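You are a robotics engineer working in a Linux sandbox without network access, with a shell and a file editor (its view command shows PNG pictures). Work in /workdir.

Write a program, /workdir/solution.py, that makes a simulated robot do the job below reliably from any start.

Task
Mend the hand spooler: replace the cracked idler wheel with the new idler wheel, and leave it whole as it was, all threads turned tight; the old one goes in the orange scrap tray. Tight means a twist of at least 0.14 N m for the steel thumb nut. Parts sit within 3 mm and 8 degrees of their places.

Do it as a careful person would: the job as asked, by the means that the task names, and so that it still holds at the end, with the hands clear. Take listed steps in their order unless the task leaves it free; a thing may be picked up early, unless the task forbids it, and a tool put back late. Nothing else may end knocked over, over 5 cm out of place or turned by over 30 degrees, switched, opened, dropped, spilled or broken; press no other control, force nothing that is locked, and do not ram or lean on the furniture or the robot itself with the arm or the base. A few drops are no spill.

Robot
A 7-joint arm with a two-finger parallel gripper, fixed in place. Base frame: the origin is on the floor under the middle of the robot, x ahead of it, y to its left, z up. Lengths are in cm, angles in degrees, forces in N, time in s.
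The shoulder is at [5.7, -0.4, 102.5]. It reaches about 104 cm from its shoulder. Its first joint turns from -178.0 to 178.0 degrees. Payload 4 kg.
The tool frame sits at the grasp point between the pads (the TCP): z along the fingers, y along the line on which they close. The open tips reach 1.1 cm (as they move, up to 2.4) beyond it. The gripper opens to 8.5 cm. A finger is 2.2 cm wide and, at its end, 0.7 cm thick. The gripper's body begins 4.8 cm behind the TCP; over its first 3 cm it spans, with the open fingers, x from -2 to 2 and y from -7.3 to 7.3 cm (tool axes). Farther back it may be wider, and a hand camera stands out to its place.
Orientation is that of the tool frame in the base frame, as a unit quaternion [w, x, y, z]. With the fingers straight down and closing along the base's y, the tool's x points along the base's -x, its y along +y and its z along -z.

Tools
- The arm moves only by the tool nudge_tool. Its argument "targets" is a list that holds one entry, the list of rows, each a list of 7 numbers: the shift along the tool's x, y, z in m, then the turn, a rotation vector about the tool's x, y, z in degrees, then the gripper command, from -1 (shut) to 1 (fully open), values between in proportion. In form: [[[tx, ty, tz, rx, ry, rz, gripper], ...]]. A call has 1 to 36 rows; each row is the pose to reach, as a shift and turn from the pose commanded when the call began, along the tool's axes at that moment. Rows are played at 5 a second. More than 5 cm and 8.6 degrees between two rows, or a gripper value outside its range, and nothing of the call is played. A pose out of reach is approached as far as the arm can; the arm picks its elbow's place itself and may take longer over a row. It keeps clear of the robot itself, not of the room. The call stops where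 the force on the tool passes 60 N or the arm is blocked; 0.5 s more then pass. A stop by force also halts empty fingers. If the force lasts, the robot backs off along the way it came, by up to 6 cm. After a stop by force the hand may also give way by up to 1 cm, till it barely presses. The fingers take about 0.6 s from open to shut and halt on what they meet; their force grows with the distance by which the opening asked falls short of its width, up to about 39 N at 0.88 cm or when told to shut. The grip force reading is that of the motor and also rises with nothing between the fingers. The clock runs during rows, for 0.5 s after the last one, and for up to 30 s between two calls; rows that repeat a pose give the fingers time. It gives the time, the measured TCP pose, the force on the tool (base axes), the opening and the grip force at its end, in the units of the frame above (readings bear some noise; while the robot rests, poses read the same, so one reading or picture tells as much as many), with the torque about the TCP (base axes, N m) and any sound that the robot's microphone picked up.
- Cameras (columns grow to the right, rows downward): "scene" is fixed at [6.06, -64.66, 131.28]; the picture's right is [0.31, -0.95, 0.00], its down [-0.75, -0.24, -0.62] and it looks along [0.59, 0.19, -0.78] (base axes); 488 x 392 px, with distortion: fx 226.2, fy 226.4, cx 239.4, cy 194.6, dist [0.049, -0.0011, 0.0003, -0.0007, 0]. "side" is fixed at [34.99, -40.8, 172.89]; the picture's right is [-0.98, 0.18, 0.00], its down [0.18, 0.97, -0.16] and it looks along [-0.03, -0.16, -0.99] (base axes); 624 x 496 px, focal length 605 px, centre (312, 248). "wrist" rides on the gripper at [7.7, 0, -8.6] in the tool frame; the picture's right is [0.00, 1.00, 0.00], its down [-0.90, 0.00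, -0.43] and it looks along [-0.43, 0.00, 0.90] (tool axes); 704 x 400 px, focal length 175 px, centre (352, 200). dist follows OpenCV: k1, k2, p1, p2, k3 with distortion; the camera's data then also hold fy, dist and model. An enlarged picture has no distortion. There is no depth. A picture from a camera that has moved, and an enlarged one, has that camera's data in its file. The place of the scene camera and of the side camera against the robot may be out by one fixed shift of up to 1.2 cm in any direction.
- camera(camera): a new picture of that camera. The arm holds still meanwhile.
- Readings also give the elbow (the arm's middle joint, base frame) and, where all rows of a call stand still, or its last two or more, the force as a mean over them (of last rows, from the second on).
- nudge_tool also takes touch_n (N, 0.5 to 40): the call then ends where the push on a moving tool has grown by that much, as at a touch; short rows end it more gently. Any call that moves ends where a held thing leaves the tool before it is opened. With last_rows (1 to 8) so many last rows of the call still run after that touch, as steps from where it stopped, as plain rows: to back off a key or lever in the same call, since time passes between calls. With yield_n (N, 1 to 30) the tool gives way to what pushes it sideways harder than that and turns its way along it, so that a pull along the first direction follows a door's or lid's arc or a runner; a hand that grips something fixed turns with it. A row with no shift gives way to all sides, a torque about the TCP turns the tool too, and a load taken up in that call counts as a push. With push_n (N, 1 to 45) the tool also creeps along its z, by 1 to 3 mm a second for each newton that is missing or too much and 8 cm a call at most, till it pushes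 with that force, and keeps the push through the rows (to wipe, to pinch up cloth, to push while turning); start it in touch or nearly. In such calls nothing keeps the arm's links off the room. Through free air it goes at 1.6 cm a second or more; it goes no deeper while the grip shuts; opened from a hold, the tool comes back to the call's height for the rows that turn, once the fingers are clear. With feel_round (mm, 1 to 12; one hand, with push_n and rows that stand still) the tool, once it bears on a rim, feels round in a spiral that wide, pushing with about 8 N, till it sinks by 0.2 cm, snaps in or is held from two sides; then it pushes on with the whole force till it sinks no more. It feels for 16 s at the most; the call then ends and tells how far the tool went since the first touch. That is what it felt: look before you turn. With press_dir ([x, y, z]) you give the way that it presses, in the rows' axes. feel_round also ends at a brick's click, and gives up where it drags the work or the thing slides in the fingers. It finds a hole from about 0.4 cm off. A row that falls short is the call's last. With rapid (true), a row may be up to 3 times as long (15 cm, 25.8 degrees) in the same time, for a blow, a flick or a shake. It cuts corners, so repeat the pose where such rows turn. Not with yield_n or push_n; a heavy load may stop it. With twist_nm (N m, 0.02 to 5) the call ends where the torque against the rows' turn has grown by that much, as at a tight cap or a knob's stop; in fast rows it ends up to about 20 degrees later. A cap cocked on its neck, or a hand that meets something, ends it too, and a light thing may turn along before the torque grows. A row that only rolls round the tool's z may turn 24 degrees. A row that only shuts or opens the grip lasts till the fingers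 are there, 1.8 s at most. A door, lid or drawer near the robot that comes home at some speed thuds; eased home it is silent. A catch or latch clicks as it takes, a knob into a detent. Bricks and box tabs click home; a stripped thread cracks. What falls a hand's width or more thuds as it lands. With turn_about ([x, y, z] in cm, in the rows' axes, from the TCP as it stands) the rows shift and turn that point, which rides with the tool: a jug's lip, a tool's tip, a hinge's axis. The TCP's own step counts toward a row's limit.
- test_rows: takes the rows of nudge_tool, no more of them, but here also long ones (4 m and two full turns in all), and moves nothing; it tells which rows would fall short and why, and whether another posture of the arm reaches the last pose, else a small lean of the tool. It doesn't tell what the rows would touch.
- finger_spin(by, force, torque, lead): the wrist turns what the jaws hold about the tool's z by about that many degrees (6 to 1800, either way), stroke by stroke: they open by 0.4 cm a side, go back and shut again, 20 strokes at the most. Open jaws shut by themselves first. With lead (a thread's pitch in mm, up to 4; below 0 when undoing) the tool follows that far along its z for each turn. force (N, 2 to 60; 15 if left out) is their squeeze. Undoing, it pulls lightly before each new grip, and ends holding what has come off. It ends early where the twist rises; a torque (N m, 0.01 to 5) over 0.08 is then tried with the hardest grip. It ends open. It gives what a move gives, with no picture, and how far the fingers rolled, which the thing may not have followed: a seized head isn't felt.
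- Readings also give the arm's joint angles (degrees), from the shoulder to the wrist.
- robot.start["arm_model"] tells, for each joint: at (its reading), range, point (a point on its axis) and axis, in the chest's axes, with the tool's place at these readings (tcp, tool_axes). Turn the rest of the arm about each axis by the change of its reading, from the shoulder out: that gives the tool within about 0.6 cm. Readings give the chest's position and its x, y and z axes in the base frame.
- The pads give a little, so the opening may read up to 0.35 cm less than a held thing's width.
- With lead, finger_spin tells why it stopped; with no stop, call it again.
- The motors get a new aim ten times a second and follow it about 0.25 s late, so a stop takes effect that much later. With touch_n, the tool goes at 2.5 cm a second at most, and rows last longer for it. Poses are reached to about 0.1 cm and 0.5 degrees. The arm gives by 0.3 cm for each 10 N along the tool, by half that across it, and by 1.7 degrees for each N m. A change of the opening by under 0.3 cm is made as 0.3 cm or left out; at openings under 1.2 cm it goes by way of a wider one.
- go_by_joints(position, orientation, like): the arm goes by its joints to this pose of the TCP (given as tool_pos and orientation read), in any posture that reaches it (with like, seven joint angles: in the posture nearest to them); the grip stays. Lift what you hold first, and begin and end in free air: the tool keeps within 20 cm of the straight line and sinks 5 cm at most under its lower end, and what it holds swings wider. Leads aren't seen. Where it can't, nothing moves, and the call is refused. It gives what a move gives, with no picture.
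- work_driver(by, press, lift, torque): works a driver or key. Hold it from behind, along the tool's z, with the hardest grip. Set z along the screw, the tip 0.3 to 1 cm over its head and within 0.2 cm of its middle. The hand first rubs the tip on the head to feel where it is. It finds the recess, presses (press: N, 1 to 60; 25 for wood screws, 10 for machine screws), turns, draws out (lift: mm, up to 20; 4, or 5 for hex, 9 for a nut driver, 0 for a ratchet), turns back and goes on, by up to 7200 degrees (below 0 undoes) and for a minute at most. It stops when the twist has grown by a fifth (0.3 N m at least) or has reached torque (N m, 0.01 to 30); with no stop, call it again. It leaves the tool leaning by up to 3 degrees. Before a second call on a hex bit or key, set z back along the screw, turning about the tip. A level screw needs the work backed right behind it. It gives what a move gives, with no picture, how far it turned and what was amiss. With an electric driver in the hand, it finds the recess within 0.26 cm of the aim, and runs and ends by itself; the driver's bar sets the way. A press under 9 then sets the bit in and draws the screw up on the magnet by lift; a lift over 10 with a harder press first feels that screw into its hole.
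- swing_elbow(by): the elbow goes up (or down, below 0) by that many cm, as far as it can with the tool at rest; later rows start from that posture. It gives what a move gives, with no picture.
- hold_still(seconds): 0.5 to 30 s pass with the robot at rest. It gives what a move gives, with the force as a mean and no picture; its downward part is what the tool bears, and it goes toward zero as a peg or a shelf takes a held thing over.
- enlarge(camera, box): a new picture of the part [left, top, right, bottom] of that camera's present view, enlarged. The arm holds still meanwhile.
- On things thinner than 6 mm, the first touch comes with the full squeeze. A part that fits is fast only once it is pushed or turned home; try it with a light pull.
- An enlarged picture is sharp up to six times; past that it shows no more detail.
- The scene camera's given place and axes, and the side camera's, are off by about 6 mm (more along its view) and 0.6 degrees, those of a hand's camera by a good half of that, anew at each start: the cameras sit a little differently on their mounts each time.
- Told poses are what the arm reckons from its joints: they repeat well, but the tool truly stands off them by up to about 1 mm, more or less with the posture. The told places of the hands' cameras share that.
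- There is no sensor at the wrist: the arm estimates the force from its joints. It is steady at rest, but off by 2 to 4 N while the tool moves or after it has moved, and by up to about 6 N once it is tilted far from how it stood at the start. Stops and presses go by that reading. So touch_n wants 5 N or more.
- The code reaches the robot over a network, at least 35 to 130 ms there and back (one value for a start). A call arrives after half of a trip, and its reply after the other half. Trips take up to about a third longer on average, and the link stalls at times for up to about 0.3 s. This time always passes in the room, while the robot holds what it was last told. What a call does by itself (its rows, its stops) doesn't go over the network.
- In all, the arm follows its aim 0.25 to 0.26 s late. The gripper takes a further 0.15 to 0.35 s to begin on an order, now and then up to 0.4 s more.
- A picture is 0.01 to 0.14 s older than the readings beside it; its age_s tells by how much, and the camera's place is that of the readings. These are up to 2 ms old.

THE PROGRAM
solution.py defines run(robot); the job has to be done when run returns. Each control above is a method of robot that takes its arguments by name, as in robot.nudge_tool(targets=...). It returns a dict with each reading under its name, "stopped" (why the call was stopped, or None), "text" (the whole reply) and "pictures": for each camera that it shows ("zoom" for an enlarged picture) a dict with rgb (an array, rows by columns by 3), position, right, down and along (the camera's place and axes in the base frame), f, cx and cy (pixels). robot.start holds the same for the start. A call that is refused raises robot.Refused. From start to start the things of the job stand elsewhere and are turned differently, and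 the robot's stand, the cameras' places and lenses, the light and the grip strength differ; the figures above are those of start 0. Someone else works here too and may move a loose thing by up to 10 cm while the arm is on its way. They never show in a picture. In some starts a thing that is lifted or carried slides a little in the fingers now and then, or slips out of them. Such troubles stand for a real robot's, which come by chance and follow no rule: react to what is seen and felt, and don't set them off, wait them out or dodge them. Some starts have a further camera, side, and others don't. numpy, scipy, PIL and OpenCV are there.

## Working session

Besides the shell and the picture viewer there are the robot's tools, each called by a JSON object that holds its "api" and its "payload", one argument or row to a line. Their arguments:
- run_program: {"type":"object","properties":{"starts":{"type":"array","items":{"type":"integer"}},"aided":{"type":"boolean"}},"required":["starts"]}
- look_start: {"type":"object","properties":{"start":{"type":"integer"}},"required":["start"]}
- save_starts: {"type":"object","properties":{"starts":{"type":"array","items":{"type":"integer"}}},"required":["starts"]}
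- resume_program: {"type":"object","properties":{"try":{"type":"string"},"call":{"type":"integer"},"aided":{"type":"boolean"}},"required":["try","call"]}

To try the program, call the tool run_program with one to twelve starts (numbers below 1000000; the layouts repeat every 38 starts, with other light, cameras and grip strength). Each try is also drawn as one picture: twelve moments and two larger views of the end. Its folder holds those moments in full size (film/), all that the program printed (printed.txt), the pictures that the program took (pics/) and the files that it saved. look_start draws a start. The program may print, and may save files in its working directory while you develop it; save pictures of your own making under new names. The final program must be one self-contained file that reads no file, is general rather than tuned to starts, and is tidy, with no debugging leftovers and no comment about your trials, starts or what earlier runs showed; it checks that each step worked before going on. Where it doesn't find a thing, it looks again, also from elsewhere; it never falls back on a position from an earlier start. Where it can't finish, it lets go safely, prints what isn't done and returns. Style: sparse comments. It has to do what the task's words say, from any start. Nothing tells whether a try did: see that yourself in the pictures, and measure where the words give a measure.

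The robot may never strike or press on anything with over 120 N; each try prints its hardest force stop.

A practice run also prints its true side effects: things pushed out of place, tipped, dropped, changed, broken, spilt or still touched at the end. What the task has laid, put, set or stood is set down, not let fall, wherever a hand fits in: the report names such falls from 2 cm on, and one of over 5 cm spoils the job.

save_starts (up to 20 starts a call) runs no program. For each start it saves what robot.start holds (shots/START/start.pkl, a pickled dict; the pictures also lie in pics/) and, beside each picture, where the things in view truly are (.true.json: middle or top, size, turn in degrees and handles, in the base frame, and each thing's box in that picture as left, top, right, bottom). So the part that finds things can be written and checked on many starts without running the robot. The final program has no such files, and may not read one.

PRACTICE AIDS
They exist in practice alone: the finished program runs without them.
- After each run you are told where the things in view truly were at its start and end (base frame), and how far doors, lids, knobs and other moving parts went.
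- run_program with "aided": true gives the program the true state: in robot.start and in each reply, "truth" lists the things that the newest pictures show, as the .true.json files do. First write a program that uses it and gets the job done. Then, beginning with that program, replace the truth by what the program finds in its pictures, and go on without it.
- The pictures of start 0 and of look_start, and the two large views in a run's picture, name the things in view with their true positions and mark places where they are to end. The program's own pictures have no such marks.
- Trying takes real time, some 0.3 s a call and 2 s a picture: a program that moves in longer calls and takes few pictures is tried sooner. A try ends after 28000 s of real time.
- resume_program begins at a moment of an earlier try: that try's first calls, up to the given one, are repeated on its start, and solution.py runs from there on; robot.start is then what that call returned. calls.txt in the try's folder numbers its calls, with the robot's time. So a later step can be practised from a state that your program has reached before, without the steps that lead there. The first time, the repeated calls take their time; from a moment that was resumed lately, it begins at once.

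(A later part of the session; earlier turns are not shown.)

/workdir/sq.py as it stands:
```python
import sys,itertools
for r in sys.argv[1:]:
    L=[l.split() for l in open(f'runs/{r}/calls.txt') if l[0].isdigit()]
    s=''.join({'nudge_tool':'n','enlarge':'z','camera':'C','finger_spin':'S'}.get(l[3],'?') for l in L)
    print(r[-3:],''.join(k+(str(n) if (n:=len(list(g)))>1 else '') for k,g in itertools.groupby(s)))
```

```bash
cd /workdir && sed -n 790,1158p solution.py
```

```text
        arm.move(at_height(position, max(position[2], clear)), heading, lean, step=2.0 if arm.load else 4.0)
        if clear > position[2] + 0.1:
            arm.move(position, lean=lean, step=2.5)

    def grasp(self, part, face, depth):
        """From over the part: shut on it with the fingertips that far under its upper face."""
        arm = self.arm
        arm.open(part.opening)
        arm.move(face.centre + (TIPS + 1.3) * UP, step=2.5)
        seen = self.sight(part, face.centre, normals=(face.normal, UP))
        if not seen or apart(seen.centre, face.centre) > 0.6:
            raise Again(f'the {part.name} is no longer where it was')
        lean = arm.least_lean(seen.centre + TIPS * UP)
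        axes = tool_axes(arm.heading, lean)
        reach = TIPS if part is NUT else TIPS - 0.2
        depth -= np.abs(axes[2, :2]) @ [1.1, part.width / 2 + 0.7]
        goal = seen.centre - (reach - depth) * axes[:, 2]
        arm.move(goal - 1.6 * axes[:, 2], lean=lean)
        if arm.lower(goal, lean, step=0.4, touch=8.0, early=0.15) and arm.position[2] > goal[2] + 0.4:
            if 1 < apart(seen.centre, self.stud) < 11:
                self.places[part] = self.drag_clear(seen.centre)
            raise Again(f'the fingers met something at the {part.name}')
        arm.take(part)

    def drag_clear(self, top):
        """With the fingertips, draw a part that they can't get round away from the row of wheels."""
        arm, across = self.arm, unit(self.axis + 90)
        away = across * math.copysign(3.0, (top - self.stud) @ across)
        arm.rise(self.table + LOW)
        arm.shut()
        arm.move(top + (TIPS + 1.8) * UP, step=2.0)
        if arm.lower(top + (TIPS - 0.6) * UP, early=1.2):
            arm.play([[*(share * away @ arm.axes / 100), 0, 0, 0] for share in np.linspace(0.1, 1, 12)], push_n=4)
        return top + away

    def stand_up(self, part, face):
        """Take a part that has fallen over, and put it down turned as far back as the hand can lean."""
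        arm = self.arm
        middle, rate = face.centre - MIDDLE * face.normal, self.crowding(face.centre, 20, part)

        def turns(heading, lean):
            """The lean to put it down with after that grasp, and the tilt that is then left."""
            x, y, z = face.normal @ tool_axes(heading, lean)
            needed = (math.degrees(math.atan2(x, -z)) + 130) % 360 - 130
            turn = np.clip(needed, DIP, LIFT)
            return (0, 140) if abs(y) > 0.6 or abs(needed - turn) > 112 else (turn, abs(needed - turn))

        ways = range(0, 360, 10) if slant(face.normal) > 150 else (0, 10, -10, 180, 90, -90)
        heading, lean = min(((heading, arm.least_lean(middle + 3 * UP) + dip * unit(heading - 90))
                             for heading in np.add(bearing(face.normal), ways) for dip in (0, DIP)),
                            key=lambda grasp: rate(middle - 0.9 * UP, *grasp) + turns(*grasp)[1] / 20)
        down = tool_axes(heading, lean)[:, 2]
        arm.open(part.opening)
        self.travel(middle - (TIPS + 4) * down, heading, lean)
        arm.move(middle - (TIPS + 1.8) * down, lean=lean)
        if arm.lower(middle - (TIPS - 0.6) * down, lean, step=0.3, early=1.0):
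            arm.move(arm.position + 0.2 * UP, lean=lean)
        arm.take(part)
        self.lay((middle - arm.position) @ arm.axes, turns(heading, lean)[0])

    def lay(self, held, turn):
        """Put the part, whose middle is at held in the tool's frame, on the table with the hand leant by turn."""
        arm, part = self.arm, self.arm.load
        clear = self.table + LOW + (part.width - NUT.width) / 2
        arm.rise(clear)
        rate = self.crowding(self.stud, 40, part)
        spot, heading = min(((spot, arm.azimuth(spot) + side * way) for spot in self.free_spots()
                             for side in (-1, 1) for way in range(45, 110, 15)),
                            key=lambda at: 0.03 * apart(at[0], arm.position)
                            + sum(rate(*at, angle * unit(at[1] - 90)) for angle in (turn, DIP)))
        lean = turn * unit(heading - 90)
        place = self.places[part] = spot + 1.3 * UP
        goal = place - tool_axes(heading, lean) @ held
        self.travel(at_height(spot, clear), heading)
        arm.move(goal + 1.8 * UP, lean=lean)
        if not arm.lower(goal - 1.5 * UP, lean, early=2.0):
            raise Again(f'nothing bore the {part.name}')
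        arm.open(part.opening)
        arm.rise(arm.position[2] + 4)

    def pick(self, part):
        arm = self.arm
        for _ in range(6):
            face = self.find(part)
            self.sight_tray(self.look())
            if slant(face.normal) < (30 if part is NUT else 60):
                break
            self.stand_up(part, face)
        else:
            raise Unfinished(f'the {part.name} does not stay upright')
        if face.centre[2] > self.table + 3:
            self.locate_stud()
        on_stud, floor = apart(face.centre, self.stud) < 1, face.centre - part.height * UP
        if on_stud:
            heading = self.spooler_heading()
        elif slant(face.normal) > 6:
            heading = self.best_heading(floor, part, [bearing(face.normal), bearing(-face.normal)])
        else:
            heading = self.best_heading(floor, part)
        self.travel(at_height(face.centre, max(self.table + HIGH, face.centre[2] + 5)), heading)
        self.grasp(part, face, 1.3 if on_stud or part is NUT else part.height - 0.1)
        if on_stud:
            self.draw_off(2.6)
        if arm.reply['grip_width'] < part.width - 0.6:
            self.lay(TIPS * UP, 0)
            raise Again(f'the {part.name} turned over between the fingers')
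        arm.rise(self.table + LOW)

    def draw_off(self, by):
        """Lift the held part off the stud, unless it brings the spooler with it."""
        arm, part = self.arm, self.arm.load
        top = arm.position + by * UP
        for _ in range(4):
            before = arm.position[2]
            if not arm.move(top, lean=arm.lean, step=0.3, touch_n=7):
                return
            if arm.position[2] - before < 0.1:
                break
        arm.open(part.opening)
        raise Again(f'the {part.name} sticks on the stud')

    def set_down(self, floor, heading):
        arm, part = self.arm, self.arm.load
        place = self.places[part] = floor + part.height * UP
        self.travel(at_height(floor, self.table + LOW), heading)
        arm.move(place + 3.5 * UP, step=2.5)
        held = self.in_hand() or Face(1.2 * UP, -UP, 0)
        goal, lean = pose_for(held, place, arm.heading)
        if arm.overreach(goal + UP, tool_axes(arm.heading, lean)) > 0:
            lean = arm.least_lean(goal + 2 * UP)
            goal = place - tool_axes(arm.heading, lean) @ held.centre
        arm.move(goal + 1.3 * UP, lean=lean)
        if not arm.lower(goal - 0.5 * UP, lean, early=0.8):
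            arm.rise(self.table + LOW)
            raise Again(f'nothing bore the {part.name}')
        arm.open(part.opening - 0.4)
        arm.rise(arm.position[2] + 3)

    def park(self):
        part = self.arm.load
        spot = self.free_spots()[0]
        self.set_down(spot, self.best_heading(spot, part))
        if not self.sight(part, self.places[part], 1.0):
            raise Again(f'the {part.name} does not stand where it was put')

    def fetch(self, part, heading):
        """Bring a part over the stud, held squarely, and return how it sits in the hand."""
        def squarely_held():
            held = self.in_hand()
            if not held or slant(-held.normal) > 3 or abs(held.centre[0]) > 0.5:
                self.park()
                raise Again(f'the {part.name} sat askew in the fingers')
            return held

        self.locate_stud()
        if self.arm.load is not part:
            self.pick(part)
        squarely_held()
        self.travel(at_height(self.stud, self.table + LOW), heading())
        if self.spooler_shift() > 0.12:
            self.locate_stud()
            self.travel(at_height(self.stud, self.table + LOW), heading())
        return squarely_held()

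    def over_nut(self, heading=None):
        """Centre the open hand on the nut on the stud; returns the nut's height over its seat."""
        face = self.sight(NUT, self.places[NUT], 0.8)
        if not face:
            raise Again('the nut is not on the stud')
        self.places[NUT] = face.centre
        self.arm.move(face.centre + 1.15 * UP, heading, LEVEL)
        return face.centre[2] - self.table - NUT_SEAT

    def reach_nut(self):
        """Bring the open hand round the nut; false if the nut is not on the stud."""
        arm = self.arm
        face = self.find(NUT)
        if abs(face.centre[2] - self.table - NUT_SEAT - THREAD / 2) > 0.6:
            return False
        self.locate_stud()
        if apart(face.centre, self.stud) > 0.3 or slant(face.normal) > 6:
            return False
        arm.open(NUT.opening)
        self.travel(face.centre + 3.7 * UP, arm.azimuth(self.stud))
        self.over_nut()
        return True

    def spin_off(self):
        arm = self.arm
        for _ in range(14):
            if 'come off' in arm.spin(by=-360, force=30, torque=0.6, lead=-1):
                arm.load = NUT
                return self.draw_off(1.2)
            self.over_nut()
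        raise Unfinished('the nut does not come off')

    def start_thread(self):
        arm = self.arm
        held = self.fetch(NUT, lambda: arm.azimuth(self.stud) + 140)
        place = self.places[NUT] = at_height(self.stud, self.table + NUT_SEAT + THREAD)
        goal, lean = pose_for(held, place, arm.heading)
        arm.move(goal + 0.6 * UP, lean=lean)
        if not arm.lower(goal - 0.5 * UP, lean, step=0.15, early=0.7):
            raise Again('the nut did not meet the stud')
        axis = -UP @ arm.axes
        arm.play([[0, 0, 0, *(axis * angle)] for angle in range(8, 265, 8)], push_n=5,
                 turn_about=[float(x) for x in held.centre])
        arm.open(NUT.opening)

    def spin_home(self):
        arm = self.arm
        gap, stalls = self.over_nut(arm.azimuth(self.stud)), 0
        for _ in range(8):
            stopped = arm.spin(by=720, force=20, torque=0.2, lead=1)
            before, gap = gap, self.over_nut()
            stalls = stalls + 1 if before - gap < 0.05 else 0
            if gap < 0.08 and (stalls or 'twist' in stopped):
                return
            if stalls == 2:
                break
        self.spin_off()
        raise Again('the nut does not run down its thread')

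    def wring(self):
        """A short turn with the hardest grip; the twist shows in how the arm springs on when it lets go."""
        arm = self.arm
        self.over_nut(self.spooler_heading() + 8)
        arm.shut()
        arm.play([[0, 0, 0, 0, 0, min(angle, 16)] for angle in range(2, 24, 2)])
        wound = arm.heading
        arm.open(NUT.opening)
        return wrap(wound - arm.heading) / WIND_UP

    # Steps

    def measure(self):
        """Calibrate the hand camera on the nut, and feel the nut's height."""
        arm = self.arm
        guess, way = at_height(self.stud, self.table + NUT_SEAT), arm.azimuth(self.stud)
        arm.open(5.0)
        self.travel(guess + 8.2 * UP, way)
        face = self.sight(NUT, guess, 2.5, lifts=(-1.2, -0.6, 0, 0.6, 1.2))
        if not face:
            self.search(lambda view: self.sight_spooler(view, self.table), self.stud)
            raise Again('the nut was not seen on the spooler')
        top, sightings = face.centre, []
        for turn, height in ((0, 4), (80, 4), (80, 8), (-80, 8), (-80, 4)):
            arm.move(top + height * UP, way + turn)
            view = arm.zoom(top, 3)
            face = find_face(view, top, NUT.rims, 2.0, lifts=(-1, -0.5, 0, 0.5, 1))
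            if face.score > 0.4:
                sightings.append((view, face.centre))
        if len(sightings) < 4:
            raise Again('the nut was not seen from all sides')
        top = np.mean([centre for _, centre in sightings], 0)
        arm.shut()
        arm.move(top + (TIPS + 1.3) * UP)
        if not arm.lower(top + (TIPS - 2.2) * UP, step=0.15, early=0):
            raise Again('the nut was not felt')
        felt = arm.position[2] - TIPS
        arm.rise(felt + 3.6)
        arm.mount, top = fit_mount(sightings, at_height(top, felt))
        self.table, self.places[NUT] = top[2] - NUT_SEAT, top
        self.stud = self.places[OLD] = at_height(top, self.table + DECK)
        self.pulley = self.stud + (CRANK_TO_PULLEY - CRANK_TO_STUD) * unit(self.axis)

    def take_nut_off(self):
        if self.arm.load is not NUT and self.reach_nut():
            self.spin_off()
        if self.arm.load is not NUT:
            self.pick(NUT)
        self.park()

    def tray_heading(self):
        floor, side = self.tray
        return self.best_heading(floor, OLD, [side + way + k for way in (-90, 90) for k in (-15, 0, 15)])

    def scrap_old_wheel(self):
        if self.arm.load is not OLD:
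            self.pick(OLD)
        heading = self.tray_heading()
        self.travel(at_height(self.tray[0] - 5 * unit(heading), self.table + LOW), heading)
        if not self.sight_tray(self.look()):
            self.search(self.sight_tray, self.tray[0])
        self.set_down(self.tray[0], self.tray_heading())
        wheel = self.find(OLD).centre
        self.sight_tray(self.look())
        if outside(wheel, *self.tray, TRAY_SIZE) > -2.3 or wheel[2] > self.tray[0][2] + OLD.height + 0.6:
            raise Again('the cracked wheel does not lie in the tray')

    def fit_new_wheel(self):
        arm = self.arm
        held = self.fetch(NEW, self.spooler_heading)
        goal, lean = pose_for(held, self.stud, arm.heading)
        arm.move(goal + 2.5 * UP, lean=lean)
        arm.lower(goal - 0.3 * UP, lean)
        for width in (1.2, 3):
            if arm.position[2] > goal[2] + 0.2:
                arm.play([[0] * 6] * 3, push_n=8, feel_round=width)
        if arm.position[2] > goal[2] + 1.4:
            raise Again('the new wheel did not find the stud')
        arm.open(NEW.opening)
        self.places[NEW] = self.stud
        arm.move(self.stud + 4.5 * UP, step=1.5)
        face = self.sight(NEW, self.stud, 0.8, lifts=(0, 0.6, 1.2))
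        if not face or face.centre[2] > self.stud[2] + 0.15:
            raise Again('the new wheel is not home')

    def put_nut_on(self):
        if self.arm.load is NUT or apart(self.places[NUT], self.stud) > 3 or not self.reach_nut():
            self.start_thread()
        self.spin_home()

    def tighten(self):
        if not self.reach_nut():
            raise Unfinished('the nut is not on the stud')
        proofs = 0
        for _ in range(20):
            proofs += self.wring() > TIGHT + 0.03
            dragged = 0.3 < self.spooler_shift() < math.inf
            if proofs == 3 or (proofs and dragged):
                return
            if dragged:
                break
        raise Unfinished('the twist on the nut was not felt')

    def attempt(self, step, tries=14):
        for left in reversed(range(tries)):
            try:
                return step()
            except Again as trouble:
                if isinstance(trouble, Slipped):
                    self.places[trouble.part] = at_height(self.arm.position, self.table + trouble.part.height)
                if not left:
                    raise Unfinished(trouble) from None

    def withdraw(self):
        """Put down what is still held, and leave the hand open over the bench."""
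        arm = self.arm
        if arm.load:
            try:
                self.park()
            except (Again, Unfinished):
                arm.lower(at_height(arm.position, self.table + TIPS), step=0.4)
        arm.open(min(arm.reply['grip_width'] + 1.2, 8.5))
        arm.rise(self.table + 15)


def run(robot):
    job = Job(robot)
    steps = [(job.survey, 'finding the parts'),
             (job.measure, 'measuring the spooler'),
             (job.take_nut_off, 'taking the thumb nut off'),
             (job.scrap_old_wheel, 'putting the cracked wheel in the tray'),
             (job.fit_new_wheel, 'fitting the new wheel'),
             (job.put_nut_on, 'putting the nut back on'),
             (job.tighten, 'tightening the nut')]
    try:
        while steps:
            job.attempt(steps[0][0])
            steps.pop(0)
    except (Unfinished, robot.Refused, ValueError, cv2.error) as trouble:
        print(f'Stopped: {trouble}. Not done: {", ".join(name for _, name in steps)}.')
    try:
        job.withdraw()
    except (Again, Unfinished, robot.Refused) as trouble:
        print(f'The hand could not withdraw: {trouble}.')
    if not steps:
        print('The spooler is mended.')
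```

```bash
cd /workdir && cat > sheet.py <<'EOF'
import sys,glob,os,cv2,numpy as np
run,a,b,out=sys.argv[1],int(sys.argv[2]),int(sys.argv[3]),sys.argv[4]
fs=[f for f in sorted(glob.glob(f'runs/{run}/pics/*.png')) if a<=int(os.path.basename(f)[:3])<=b]
ims=[]
for f in fs:
    im=cv2.imread(f); k=min(300/im.shape[1],240/im.shape[0]); im=cv2.resize(im,None,fx=k,fy=k,interpolation=cv2.INTER_AREA)
    c=np.zeros((240,300,3),np.uint8); c[:im.shape[0],:im.shape[1]]=im[:240,:300]
    cv2.putText(c,os.path.basename(f)[:-4],(4,18),0,0.6,(0,255,255),2); ims.append(c)
while len(ims)%5: ims.append(np.zeros_like(ims[0]))
cv2.imwrite(out,np.vstack([np.hstack(ims[i:i+5]) for i in range(0,len(ims),5)]))
print(len(fs))
EOF
python3 sheet.py 029_start134 59 116 v/s134a.png; python3 sheet.py 029_start134 182 275 v/s134b.png; python3 sheet.py 029_start128 140 210 v/s128.png; python3 sheet.py 029_start129 60 100 v/s129.png; python3 sheet.py 030_start136 78 195 v/s136.png
```

```text
11
25
24
10
42
```

View /workdir/v/s134a.png

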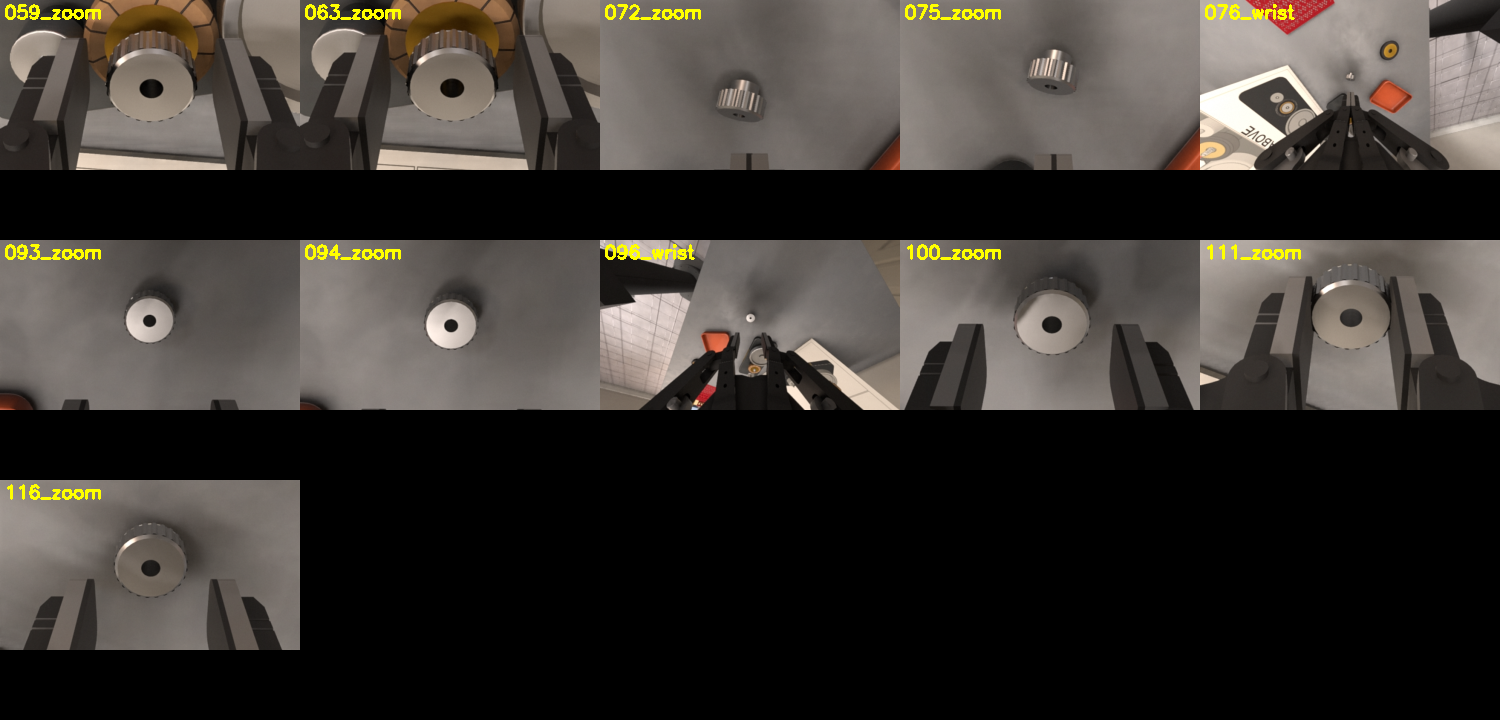

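View /workdir/v/s134b.png

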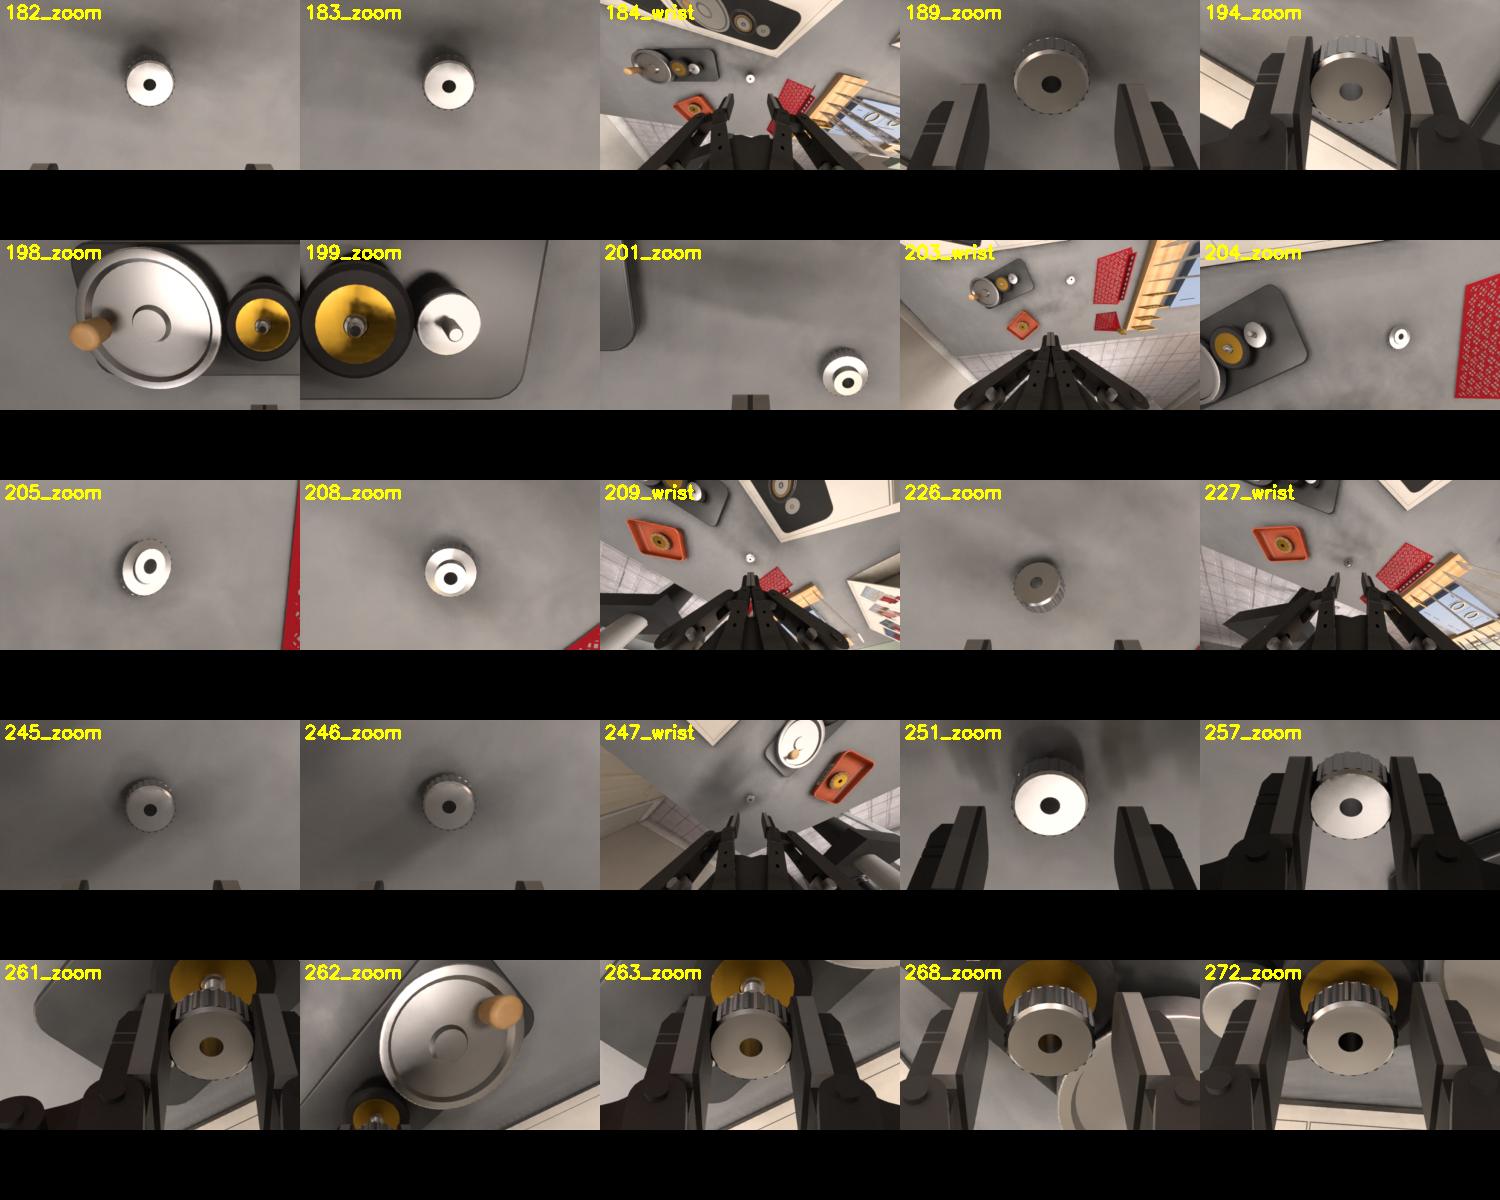

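View /workdir/v/s128.png

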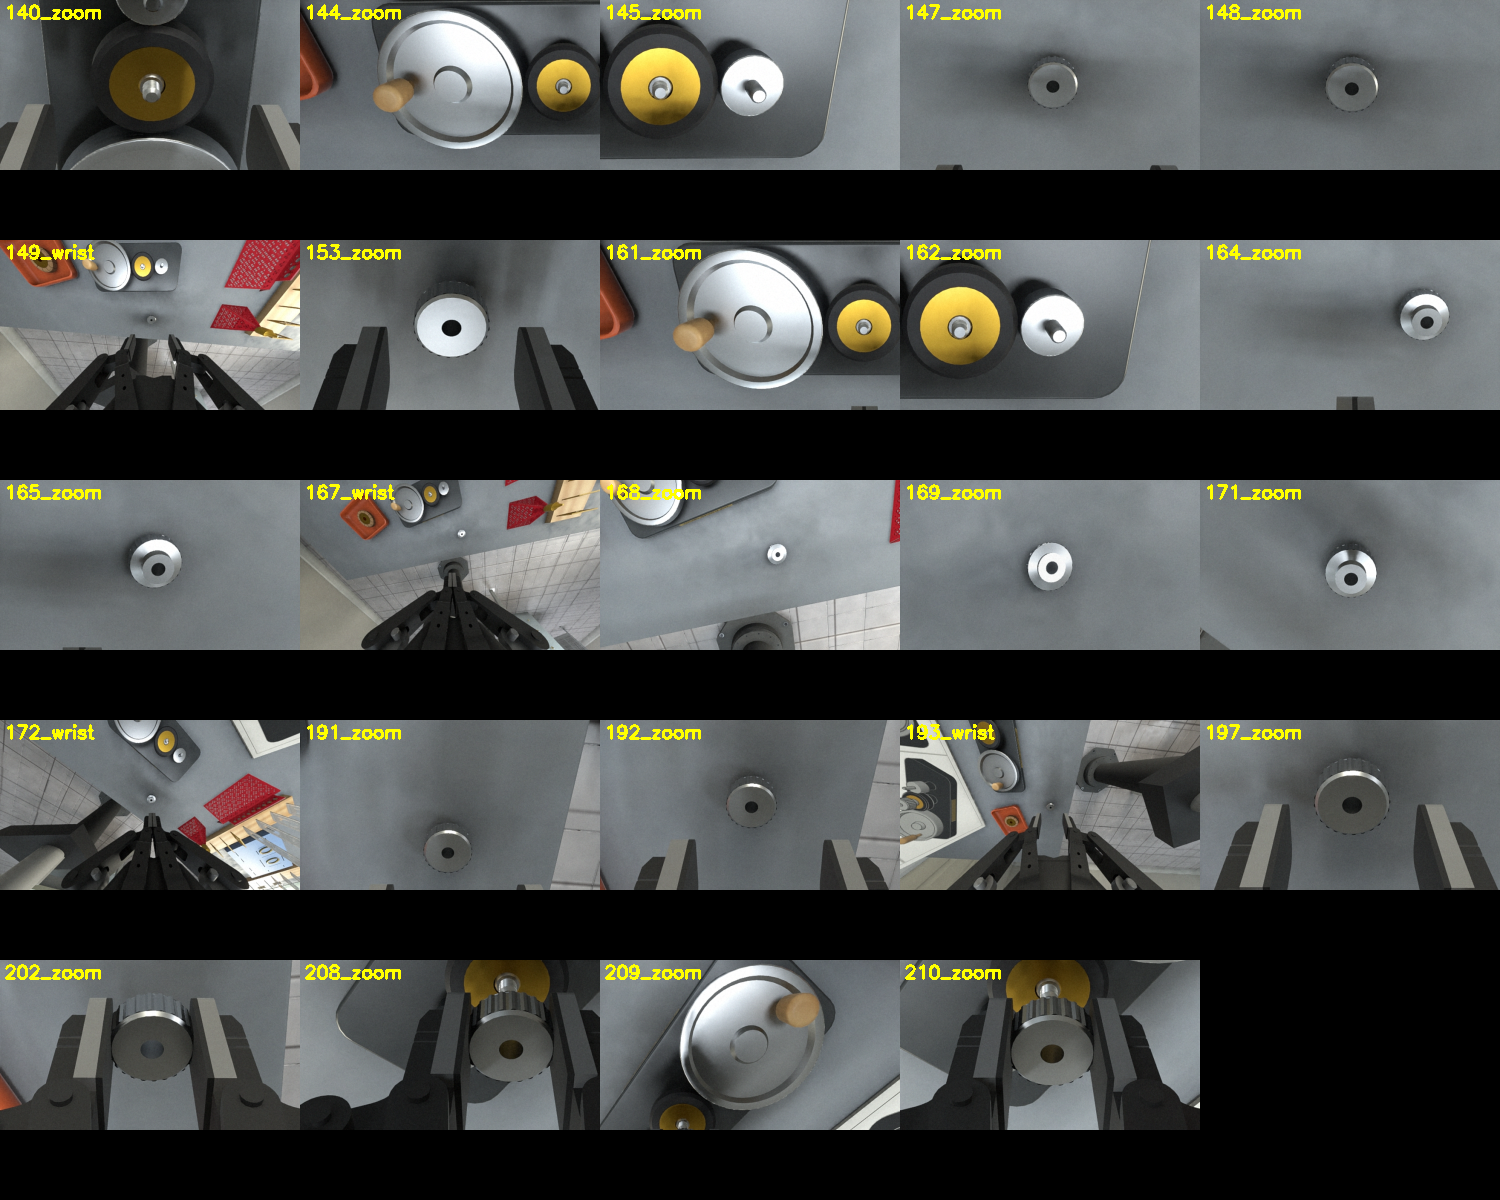

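View /workdir/v/s129.png

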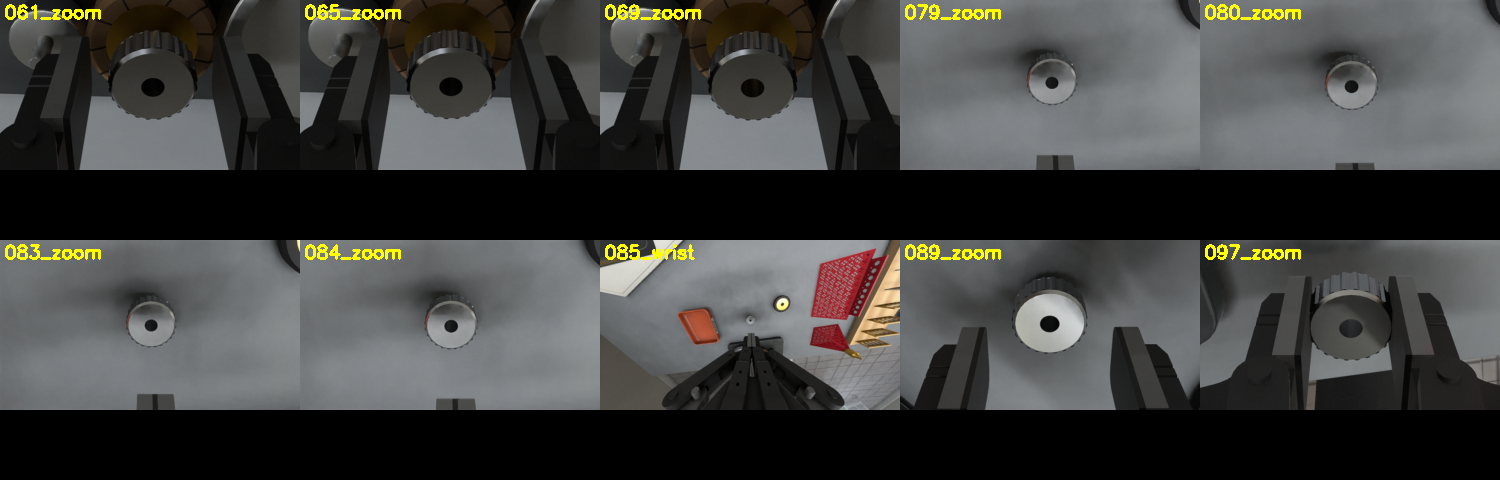

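View /workdir/v/s136.png

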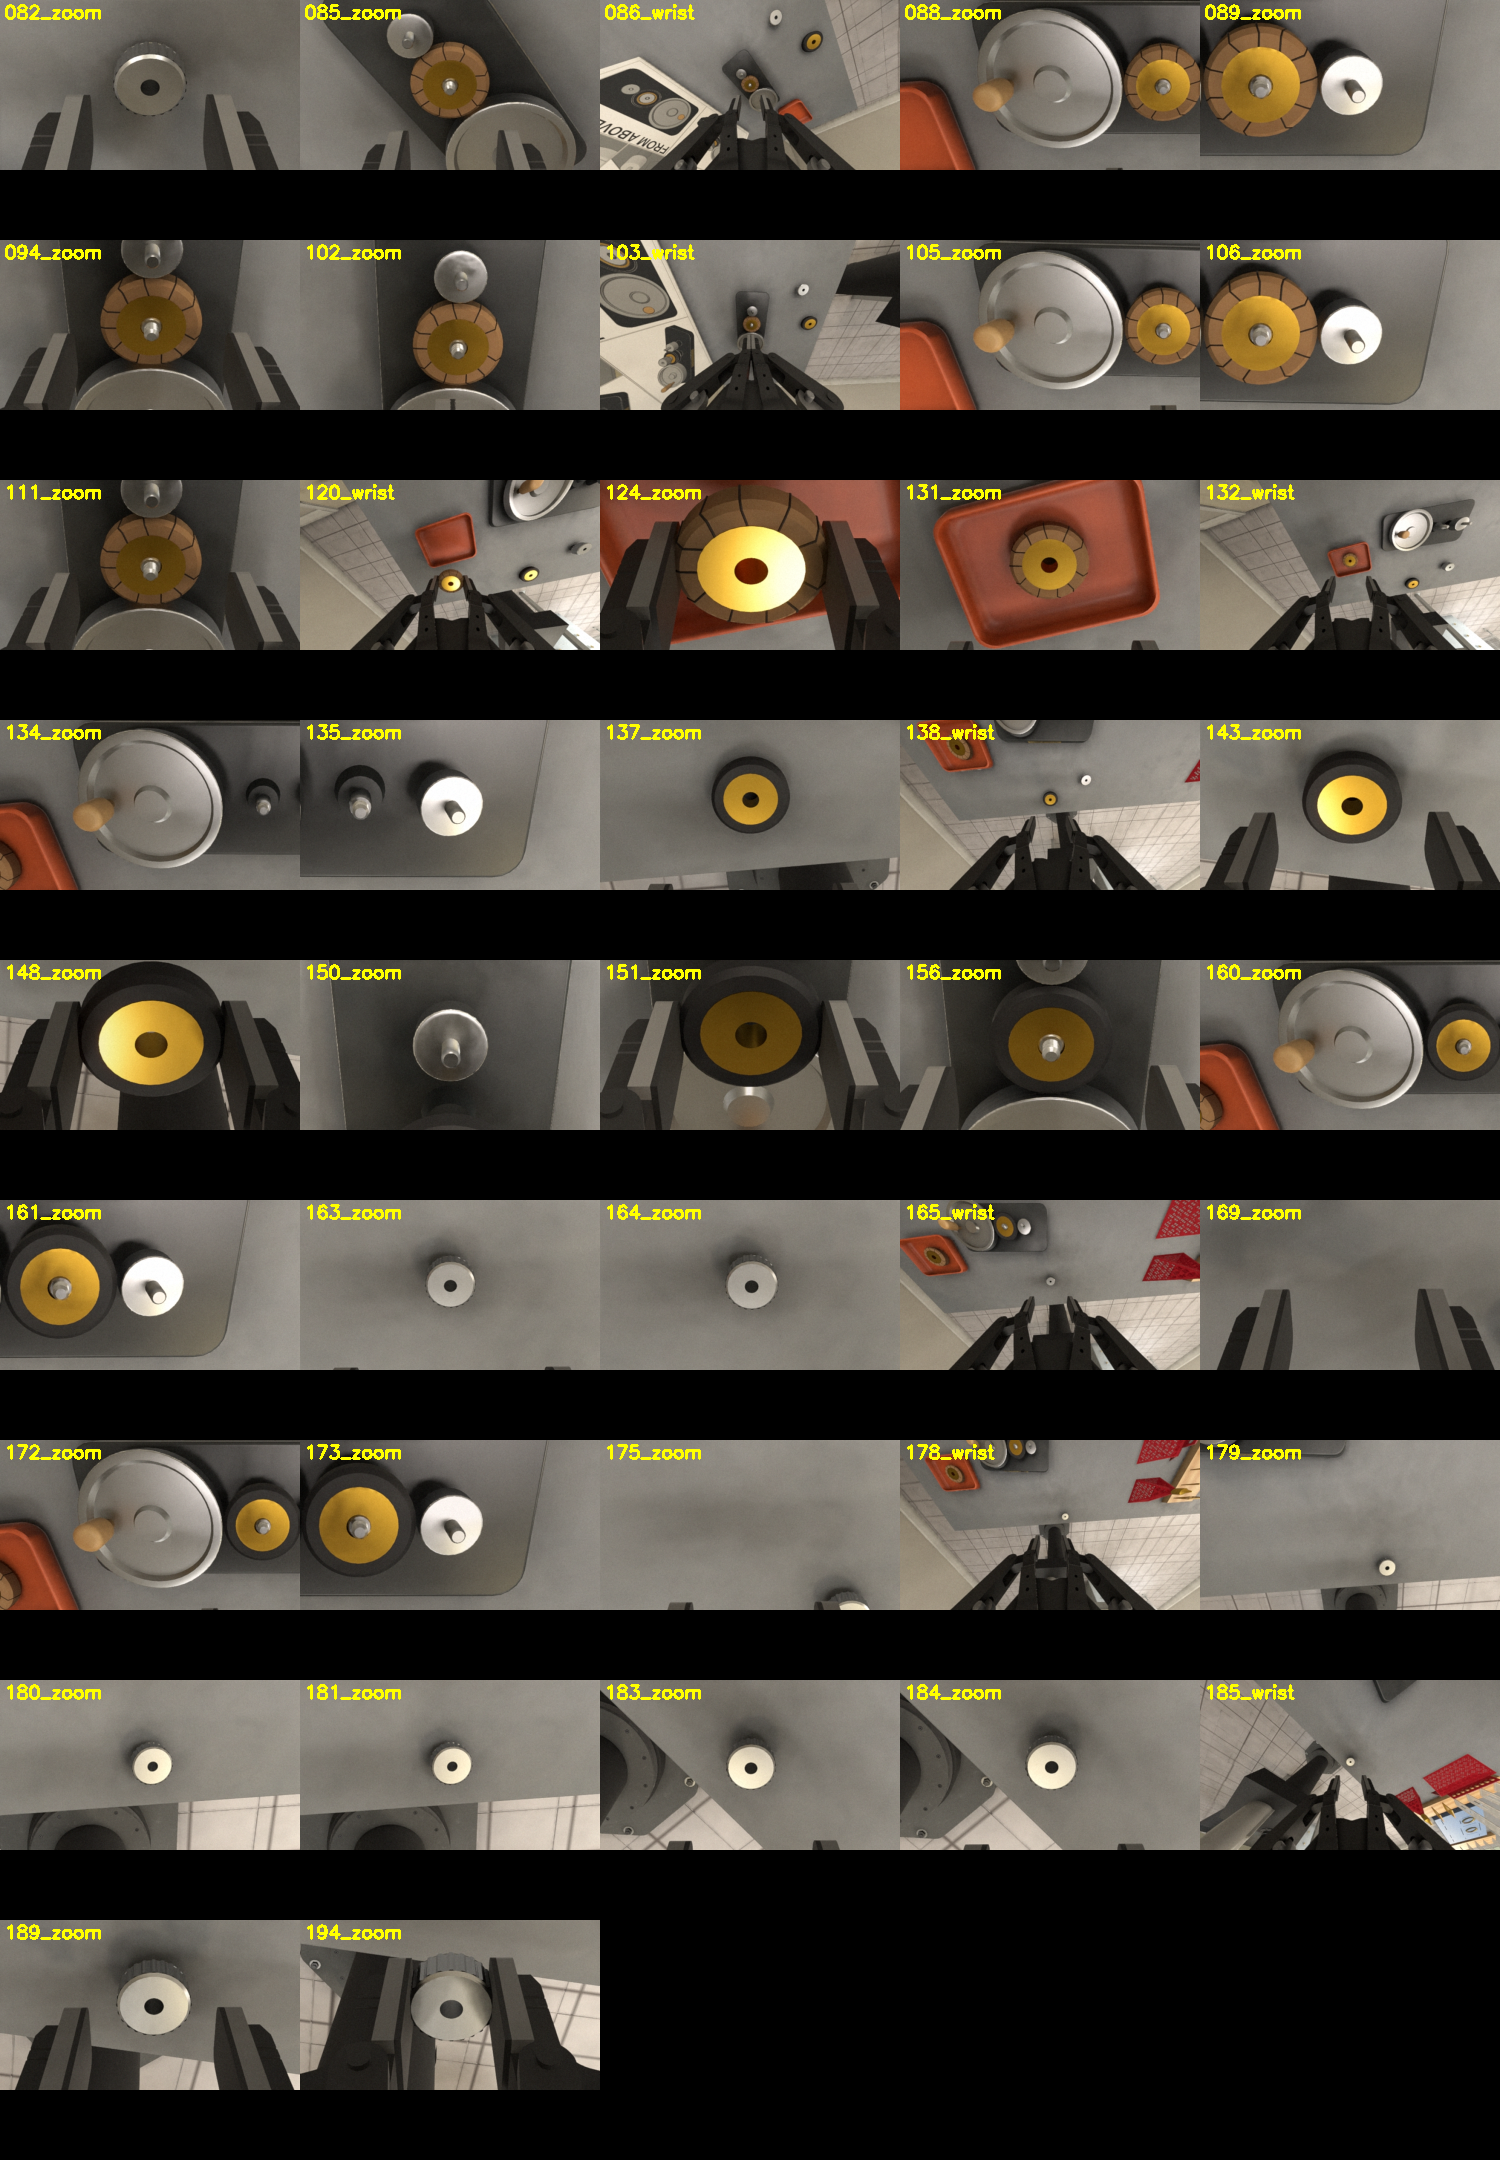

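```bash
cd /workdir && python3 sq.py $(ls runs | grep -E '^(027|028|029|030)_')
```

```text
100 n2Cz3nCn2znznznznznzn7z2nz2n3znSznSznSznSznSznSznSn3zn4zn2zCnz2n3zn8Cn2zn6zCnz2nzCn3zn4znz2n5zn2z2nz2Cn4zn4znz2n4znSznSznSzn3z2nz2n3znzn4z2n4z2n4z2n4zn2
101 n2Cz3nCn2znznznznznzn7z2nz2n3znSznSznSznSznSznSznSn3zn4zn2zCn2z2n3zn9Cn2zn6zCn2z2nzCn3zn4zn3z2n4zn2z2nz2Cn3zn4zn2z2n4znSznSznSzn3z2nz2n3znzn4z2n4z2n4zn2
102 nCz3nCn2znznznznznzn7z2nz2n3znSznSznSznSznSznSznSn4zn4zn2zCnz2n3zn8Cn2zn6zCnz2nzCn3zn4zn3z2n4zn2z2nz2Cn3zn4zn2z3n4znSznSznSzn3z2nz2n3znzn4z2n4z2n4zn2
103 n2Cz3nCn2znznznznznzn7z2nz2n3znSznSznSznSznSznSn3zn4zn2zCnz2n3zn9Cn2zn6zCn2z2nzCn3zn4znznz2nzn4zn2z2nz2Cn4zn4znz2n4znSznSznSzn3z2nz2n3znzn4z2n4z2n4zn2
104 n2Cz3nCn2znznznznznzn7z2nz2n3znSznSznSznSznSznSznSn4zn4zn2zCnz2n3zn8Cn2zn6zCnz2nzCn3zn4znz2n4zn2z2nz2Cn3zn4znz3n4znSznSznSzn3z2nz2n3znzn4z2n4z2n4zn2
105 nCz3nCn2znznznznznzn7z2nz2n3znSznSznSznSznSznSznSn4zn4zn2zCnz2n3zn8Cn2zn7zCnz2nzCn3zn4znz2n4zn2z2nz2Cn3zn4zn2z3n4znSznSznSzn3z2nz2n3znzn4z2n4z2n4z2n4zn2
106 nCz3nCn2znznznznznzn7z2nz2n3znSznSznSznSznSznSn3zn4zn2zCnz2n3zn8Cn2zn7zCnz2nzCn3zn4znz2n4zn2z2nz2Cn3zn4znz3n4znSznSznSzn3z2nz2n3znzn4z2n4z2n4z2n4z2n4zn2
107 n2Cz3nCn2znznznznznzn7z2nz2n3znSznSznSznSznSznSznSn3zn4zn2zCnz2n3zn8Cn3zn6zCnz2nzCn3zn4znz2n4zn2z2nz2Cn3zn4znz3n4znSznSznSzn3z2nz2n3znzn4z2n4z2n4z2n4zn2
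108 nCz3nCn2znznznznznzn7z2nz2n3znSznSznSznSznSznSn4zn4zn2zCnz2n3zn6Cn2zn6zCnz2nzCn3zn4znz2n4zn2z2nz2Cn3zn4zn2z2n4znSznSznSzn3z2nz2n3znzn4z2n4z2n4zn2
109 nCz3nCn2znznznznznzn7z2nz2n3znSznSznSznSznSznSznSn4zn4zn2zCnz2n3zn8Cn2zn7zCnz2nzCn3zn4znz2n6zn2z2nz2Cn3zn4znz3n4znSznSznSzn3z2nz2n3znzn4z2n4z2n4zn2
110 n2Cz3nCz3n2znznznznznzn7z2nz2n3znSznSznSznSznSznSn4zn4zn2zCnz2n3zn6Cn2zn6zCnz2nzCn3zn2z2nz3nCz2nzCn3zn4zn2z2n5zn2z2nz2Cn3zn6z2nz2Cn3zn4zn2z2n4znSznSznSzn3z2nz2n3znzn4z2n4z2n4z2n4zn2
111 nCz3nCn2znznznznznzn7z2nz2n3znSznSznSznSznSznSn3zn4zn2zCnz2n3zn8Cn2zn6zCnz2nzCn3zn4zn3z2nzCn3zn4zn2z2n4zn2z2nz2Cn3zn4znz3n4znSznSznSzn3z2nz2n3znzn4z2n4z2n4zn2
112 nCz3nCn2znznznznznzn7z2nz2n3znSznSznSznSznSznSn4zn4zn2zCnz2n3zn6Cn2zn7zCnz2nzCn3zn4zn2z2n4zn2z2nz2Cn3zn4znz3n4znSznSznSzn3z2nz2n3znzn4z2n4z2n4zn2
113 n2Cz3nCn2znznznznznzn7z2nz2n3znSznSznSznSznSznSn3zn4zn2zCnz2n3zn8Cn2zn7zCnz2nzCn3zn4znz2n4zn2z2nz2Cn3zn4zn2z3n4znSznSznSzn3z2nz2n3znzn4z2n4z2n4zn2
114 nCz3nCn2znznznznznzn7z2nz2n3znSznSznSznSznSznSznSn4zn4zn2zCnz2n3zn8Cn2zn6zCnz2nzCn3zn4znz2n4zn2z2nz2Cn4zn4zn2z3n4znSznSznSzn3z2nz2n3znzn4z2n4z2n4zn2
115 nCz3nCn2znznznznznzn7z2nz2n3znSznSznSznSznSznSznSn4zn4zn2zCnz2n3zn8Cn2zn6zCnz2nzCn3zn4zn2zn4zn2z2nzCn3zn4znz2n6zn2z2nz2Cn3zn4znz3n4znSznSznSzn3z2nz2n3znzn4z2n4z2n4z2n4zn2
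116 n3Cz3nCn2znznznznznzn7z2nz2n3znSznSznSznSznSznSznSn3zn4zn2zCnz2n3zn8Cn2zn6zCnz2nzCn3zn4znz2n5zn2z2nz2Cn3zn4znz2n4znSznSznSzn3z2nz2n3znzn4z2n4z2n4z2n4zn2
117 nCz3nCz3n2znznznznznzn7z2nz2n3znSznSznSznSznSznSznSn3zn4zn2zCn2z2n3zn8Cn2zn6zCnz2nzCn3zn4zn2z2n4zn2z2nz2Cn3zn4znz2n4znSznSznSzn3z2nz2n3znzn4z2n4z2n4zn2
118 nCz3nCn2znznznznznzn7z2nz2n3znSznSznSznSznSznSznSn4zn4zn2zCnz2n3zn8Cn2zn6zCnz2nzCn3zn4zn2zn4zn2z2nzCn3zn4znz2n4zn2z2nz2Cn3zn4znz3n4znSznSznSzn3z2nz2n3znzn4z2n4z2n4zn2
119 n2Cz3nCn2znznznznznzn7z2nz2n3znSznSznSznSznSznSznSn3zn4zn2zCnz2n3zn8Cn2zn6zCnz2nzCn3zn4znz2n4zn2z2nz2Cn3zn4znz3n4znSznSznSzn3z2nz2n3znzn4z2n4z2n4zn2
120 n2Cz3nCn2znznznznznzn7z2nz2n3znSznSznSznSznSznSznSn3zn4zn2zCn2z2n3zn8Cn2zn6zCnz2nzCn3zn2z2nz3nCz2nzCn3zn4znz2n5zn2z2nz2Cn3zn4znz2n4zn2SznSznSzn3z2nz2n3znzn4z2n4z2n4z2n4zn2
121 nCz3nCn2znznznznznzn7z2nz2n3znSznSznSznSznSznSznSn4zn4zn2zCnz2n3zn8Cn2zn6zCnz2nzCn3zn4zn2zn4zn2z2nzCn3zn4znz2n4zn2z2nz2Cn3zn4znz2n4znSznSznSzn3z2nz2n3znzn4z2n4z2n4z2n4z2n4zn2
122 n2Cz3nCn2znznznznznzn7z2nz2n3znSznSznSznSznSznSn3zn4zn2zCnz2n3zn8Cn2zn7zCnz2nzCn3zn4zn2z2n4zn2z2nz2Cn3zn2z2nznCz3nz2Cn3zn4zn4z3n4znSznSznSzn3z2nz2n3znzn4z2n4z2n4z2n4zn2
123 nCz3nCn2znznznznznzn7z2nz2n3znSznSznSznSznSznSznSn4zn4zn2zCnz2n3zn6Cn2zn6zCnz2nzCn3zn4znz2n4zn2z2nz2Cn3zn2z2nznCz3nz2Cn4zn4zn2z3n4znSznSznSzn3z2nz2n3znzn4z2n4z2n4zn2
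124 n2Cz3nCn2znznznznznzn7z2nz2n3znSznSznSznSznSznSn3zn4zn2zCnz2n3zn8Cn2zn6zCnz2nzCn3zn2z2nz3nCz2nzCn4zn4znz2n4zn2z2nz2Cn3zn4znz3n4znSznSznSzn3z2nz2n3znzn4z2n4z2n4zn2
125 nCz3nCn2znznznznznzn7z2nz2n3znSznSznSznSznSznSznSn4zn4zn2zCnz2n3zn6Cn2zn6zCnz2nzCn3zn4znz2n4zn2z2nz2Cn3zn4zn2z2n4znSznSznSzn3z2nz2n3znzn4z2n4z2n4z2n4zn2
126 nCz3nCn2znznznznznzn7z2nz2n3znSznSznSznSznSznSznSn4zn4zn2zCn2z2n3zn8Cn2zn6zCnz2nzCn3zn4znz2n4zn2z2nz2Cn3zn4znz3n4znSznSznSzn3z2nz2n3znzn4z2n4z2n4zn2
127 n2Cz3nCn2znznznznznzn7z2nz2n3znSznSznSznSznSznSznSn4zn4zn2zCnz2n3zn8Cn2zn6zCnz2nzCn3zn4znz2n4zn2z2nz2Cn3zn4zn2z2n4znSznSznSzn3z2nz2n3znzn4z2n4z2n4zn2
128 n2Cz3nCn2znznznznznzn7z2nz2n3znSznSznSznSznSznSznSn4zn4zn2zCnz2n3zn8Cn2zn6zCn2z2nzCn3zn4znz2n4zn2z2nz2Cn3zn6z2nz2nCz2nzCn16z2Cn3zn4zn4z3n4znSznSznSzn3z2nz2n3znzn4z2n4z2n4zn2
129 n2Cz3nCn2znznznznznzn7z2nz2n3znSznSznSznSznSznSznSn6z2nz2Cn3zn6zn4zn2zCnz2n3zn8Cn2zn7zCnz2nzCn3zn4znz2n4zn2z2nz2Cn3zn4zn2z3n4znSznSznSzn3z2nz2n3znzn4z2n4z2n4zn2
130 n2Cz3nCn2znznznznznzn7z2nz2n3znSznSznSznSznSznSznSn3zn4zn2zCnz2n3zn9Cn2zn6zCn2z2nzCn3zn4znz2n4zn2z2nz2Cn3zn4znz2n4znSznSznSzn3z2nz2n3znzn4z2n4z2n4zn2
131 nCz3nCn2znznznznznzn7z2nz2n3znSznSznSznSznSznSn4zn4zn2zCnz2n3zn8Cn2zn7zCnz2nzCn3zn4zn2z2n8zn2z2nz2Cn3zn4znz3n4znSznSznSzn3z2nz2n3znzn4z2n4z2n4zn2
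132 nCz3nCn2znznznznznzn7z2nz2n3znSznSznSznSznSznSznSn3zn4zn2zCn2z2n3zn9Cn2zn6zCn2z2nzCn3zn4znz2n4zn2z2nz2Cn3zn4zn2z2n4znSznSznSzn3z2nz2n3znzn4z2n4z2n4z2n4zn2
133 nCz3nCn2znznznznznzn7z2nz2n3znSznSznSznSznSznSznSn4zn4zn2zCnz2n3zn8Cn2zn6zCnz2nzCn3zn4znz2n4zn2z2nz2Cn3zn4zn2z2n4znSznSznSzn3z2nz2n3znzn4z2n4z2n4zn2
134 nCz3nCn2znznznznznzn7z2nz2n3znSznSznSznSznSznSn5znzCn15z2Cn3zn9zn4zn2zCn2z2n3zn8Cn2zn6zCn2z2nzCn3zn4znz2n4zn2z2nz2Cn3zn4zn3z2nznCz2nzCn15zCn16z2Cn3zn4zn3z3n4znSznSznSzn3z2nz2n3znzn4z2n4z2n4z2n4z2n4zn2
135 n2Cz3nCn2znznznznznzn7z2nz2n3znSznSznSznSznSznSznSn3zn4zn2zCnz2n3zn8Cn2zn6zCnz2nzCn3zn4znz2n4zn2z2nz2Cn3zn4zn2z3n4znSznSznSzn3z2nz2n3znzn4z2n4z2n4zn2
136 nCz3nCn2znznznznznzn7z2nz2n3znSznSznSznSznSznSznSn4zn4zn2zCnz2n3zn7zCnz2n3zn8Cn2zn6zCnz2nzCn3zn4znz2n4zn2z2nz2Cn3zn2z2nznCz3nz2Cn3zn4znz2n4znSznSznSzn3z2nz2n3znzn4z2n4z2n4zn2
137 nCz3nCn2znznznznznzn7z2nz2n3znSznSznSznSznSznSznSn4zn4zn2zCnz2n3zn8Cn2zn6zCnz2nzCn3zn4zn3z2nz3nCz2nzCn3zn4znz2n4zn2z2nz2Cn3zn4zn2z3n4znSznSznSzn3z2nz2n3znzn4z2n4z2n4zn2
```

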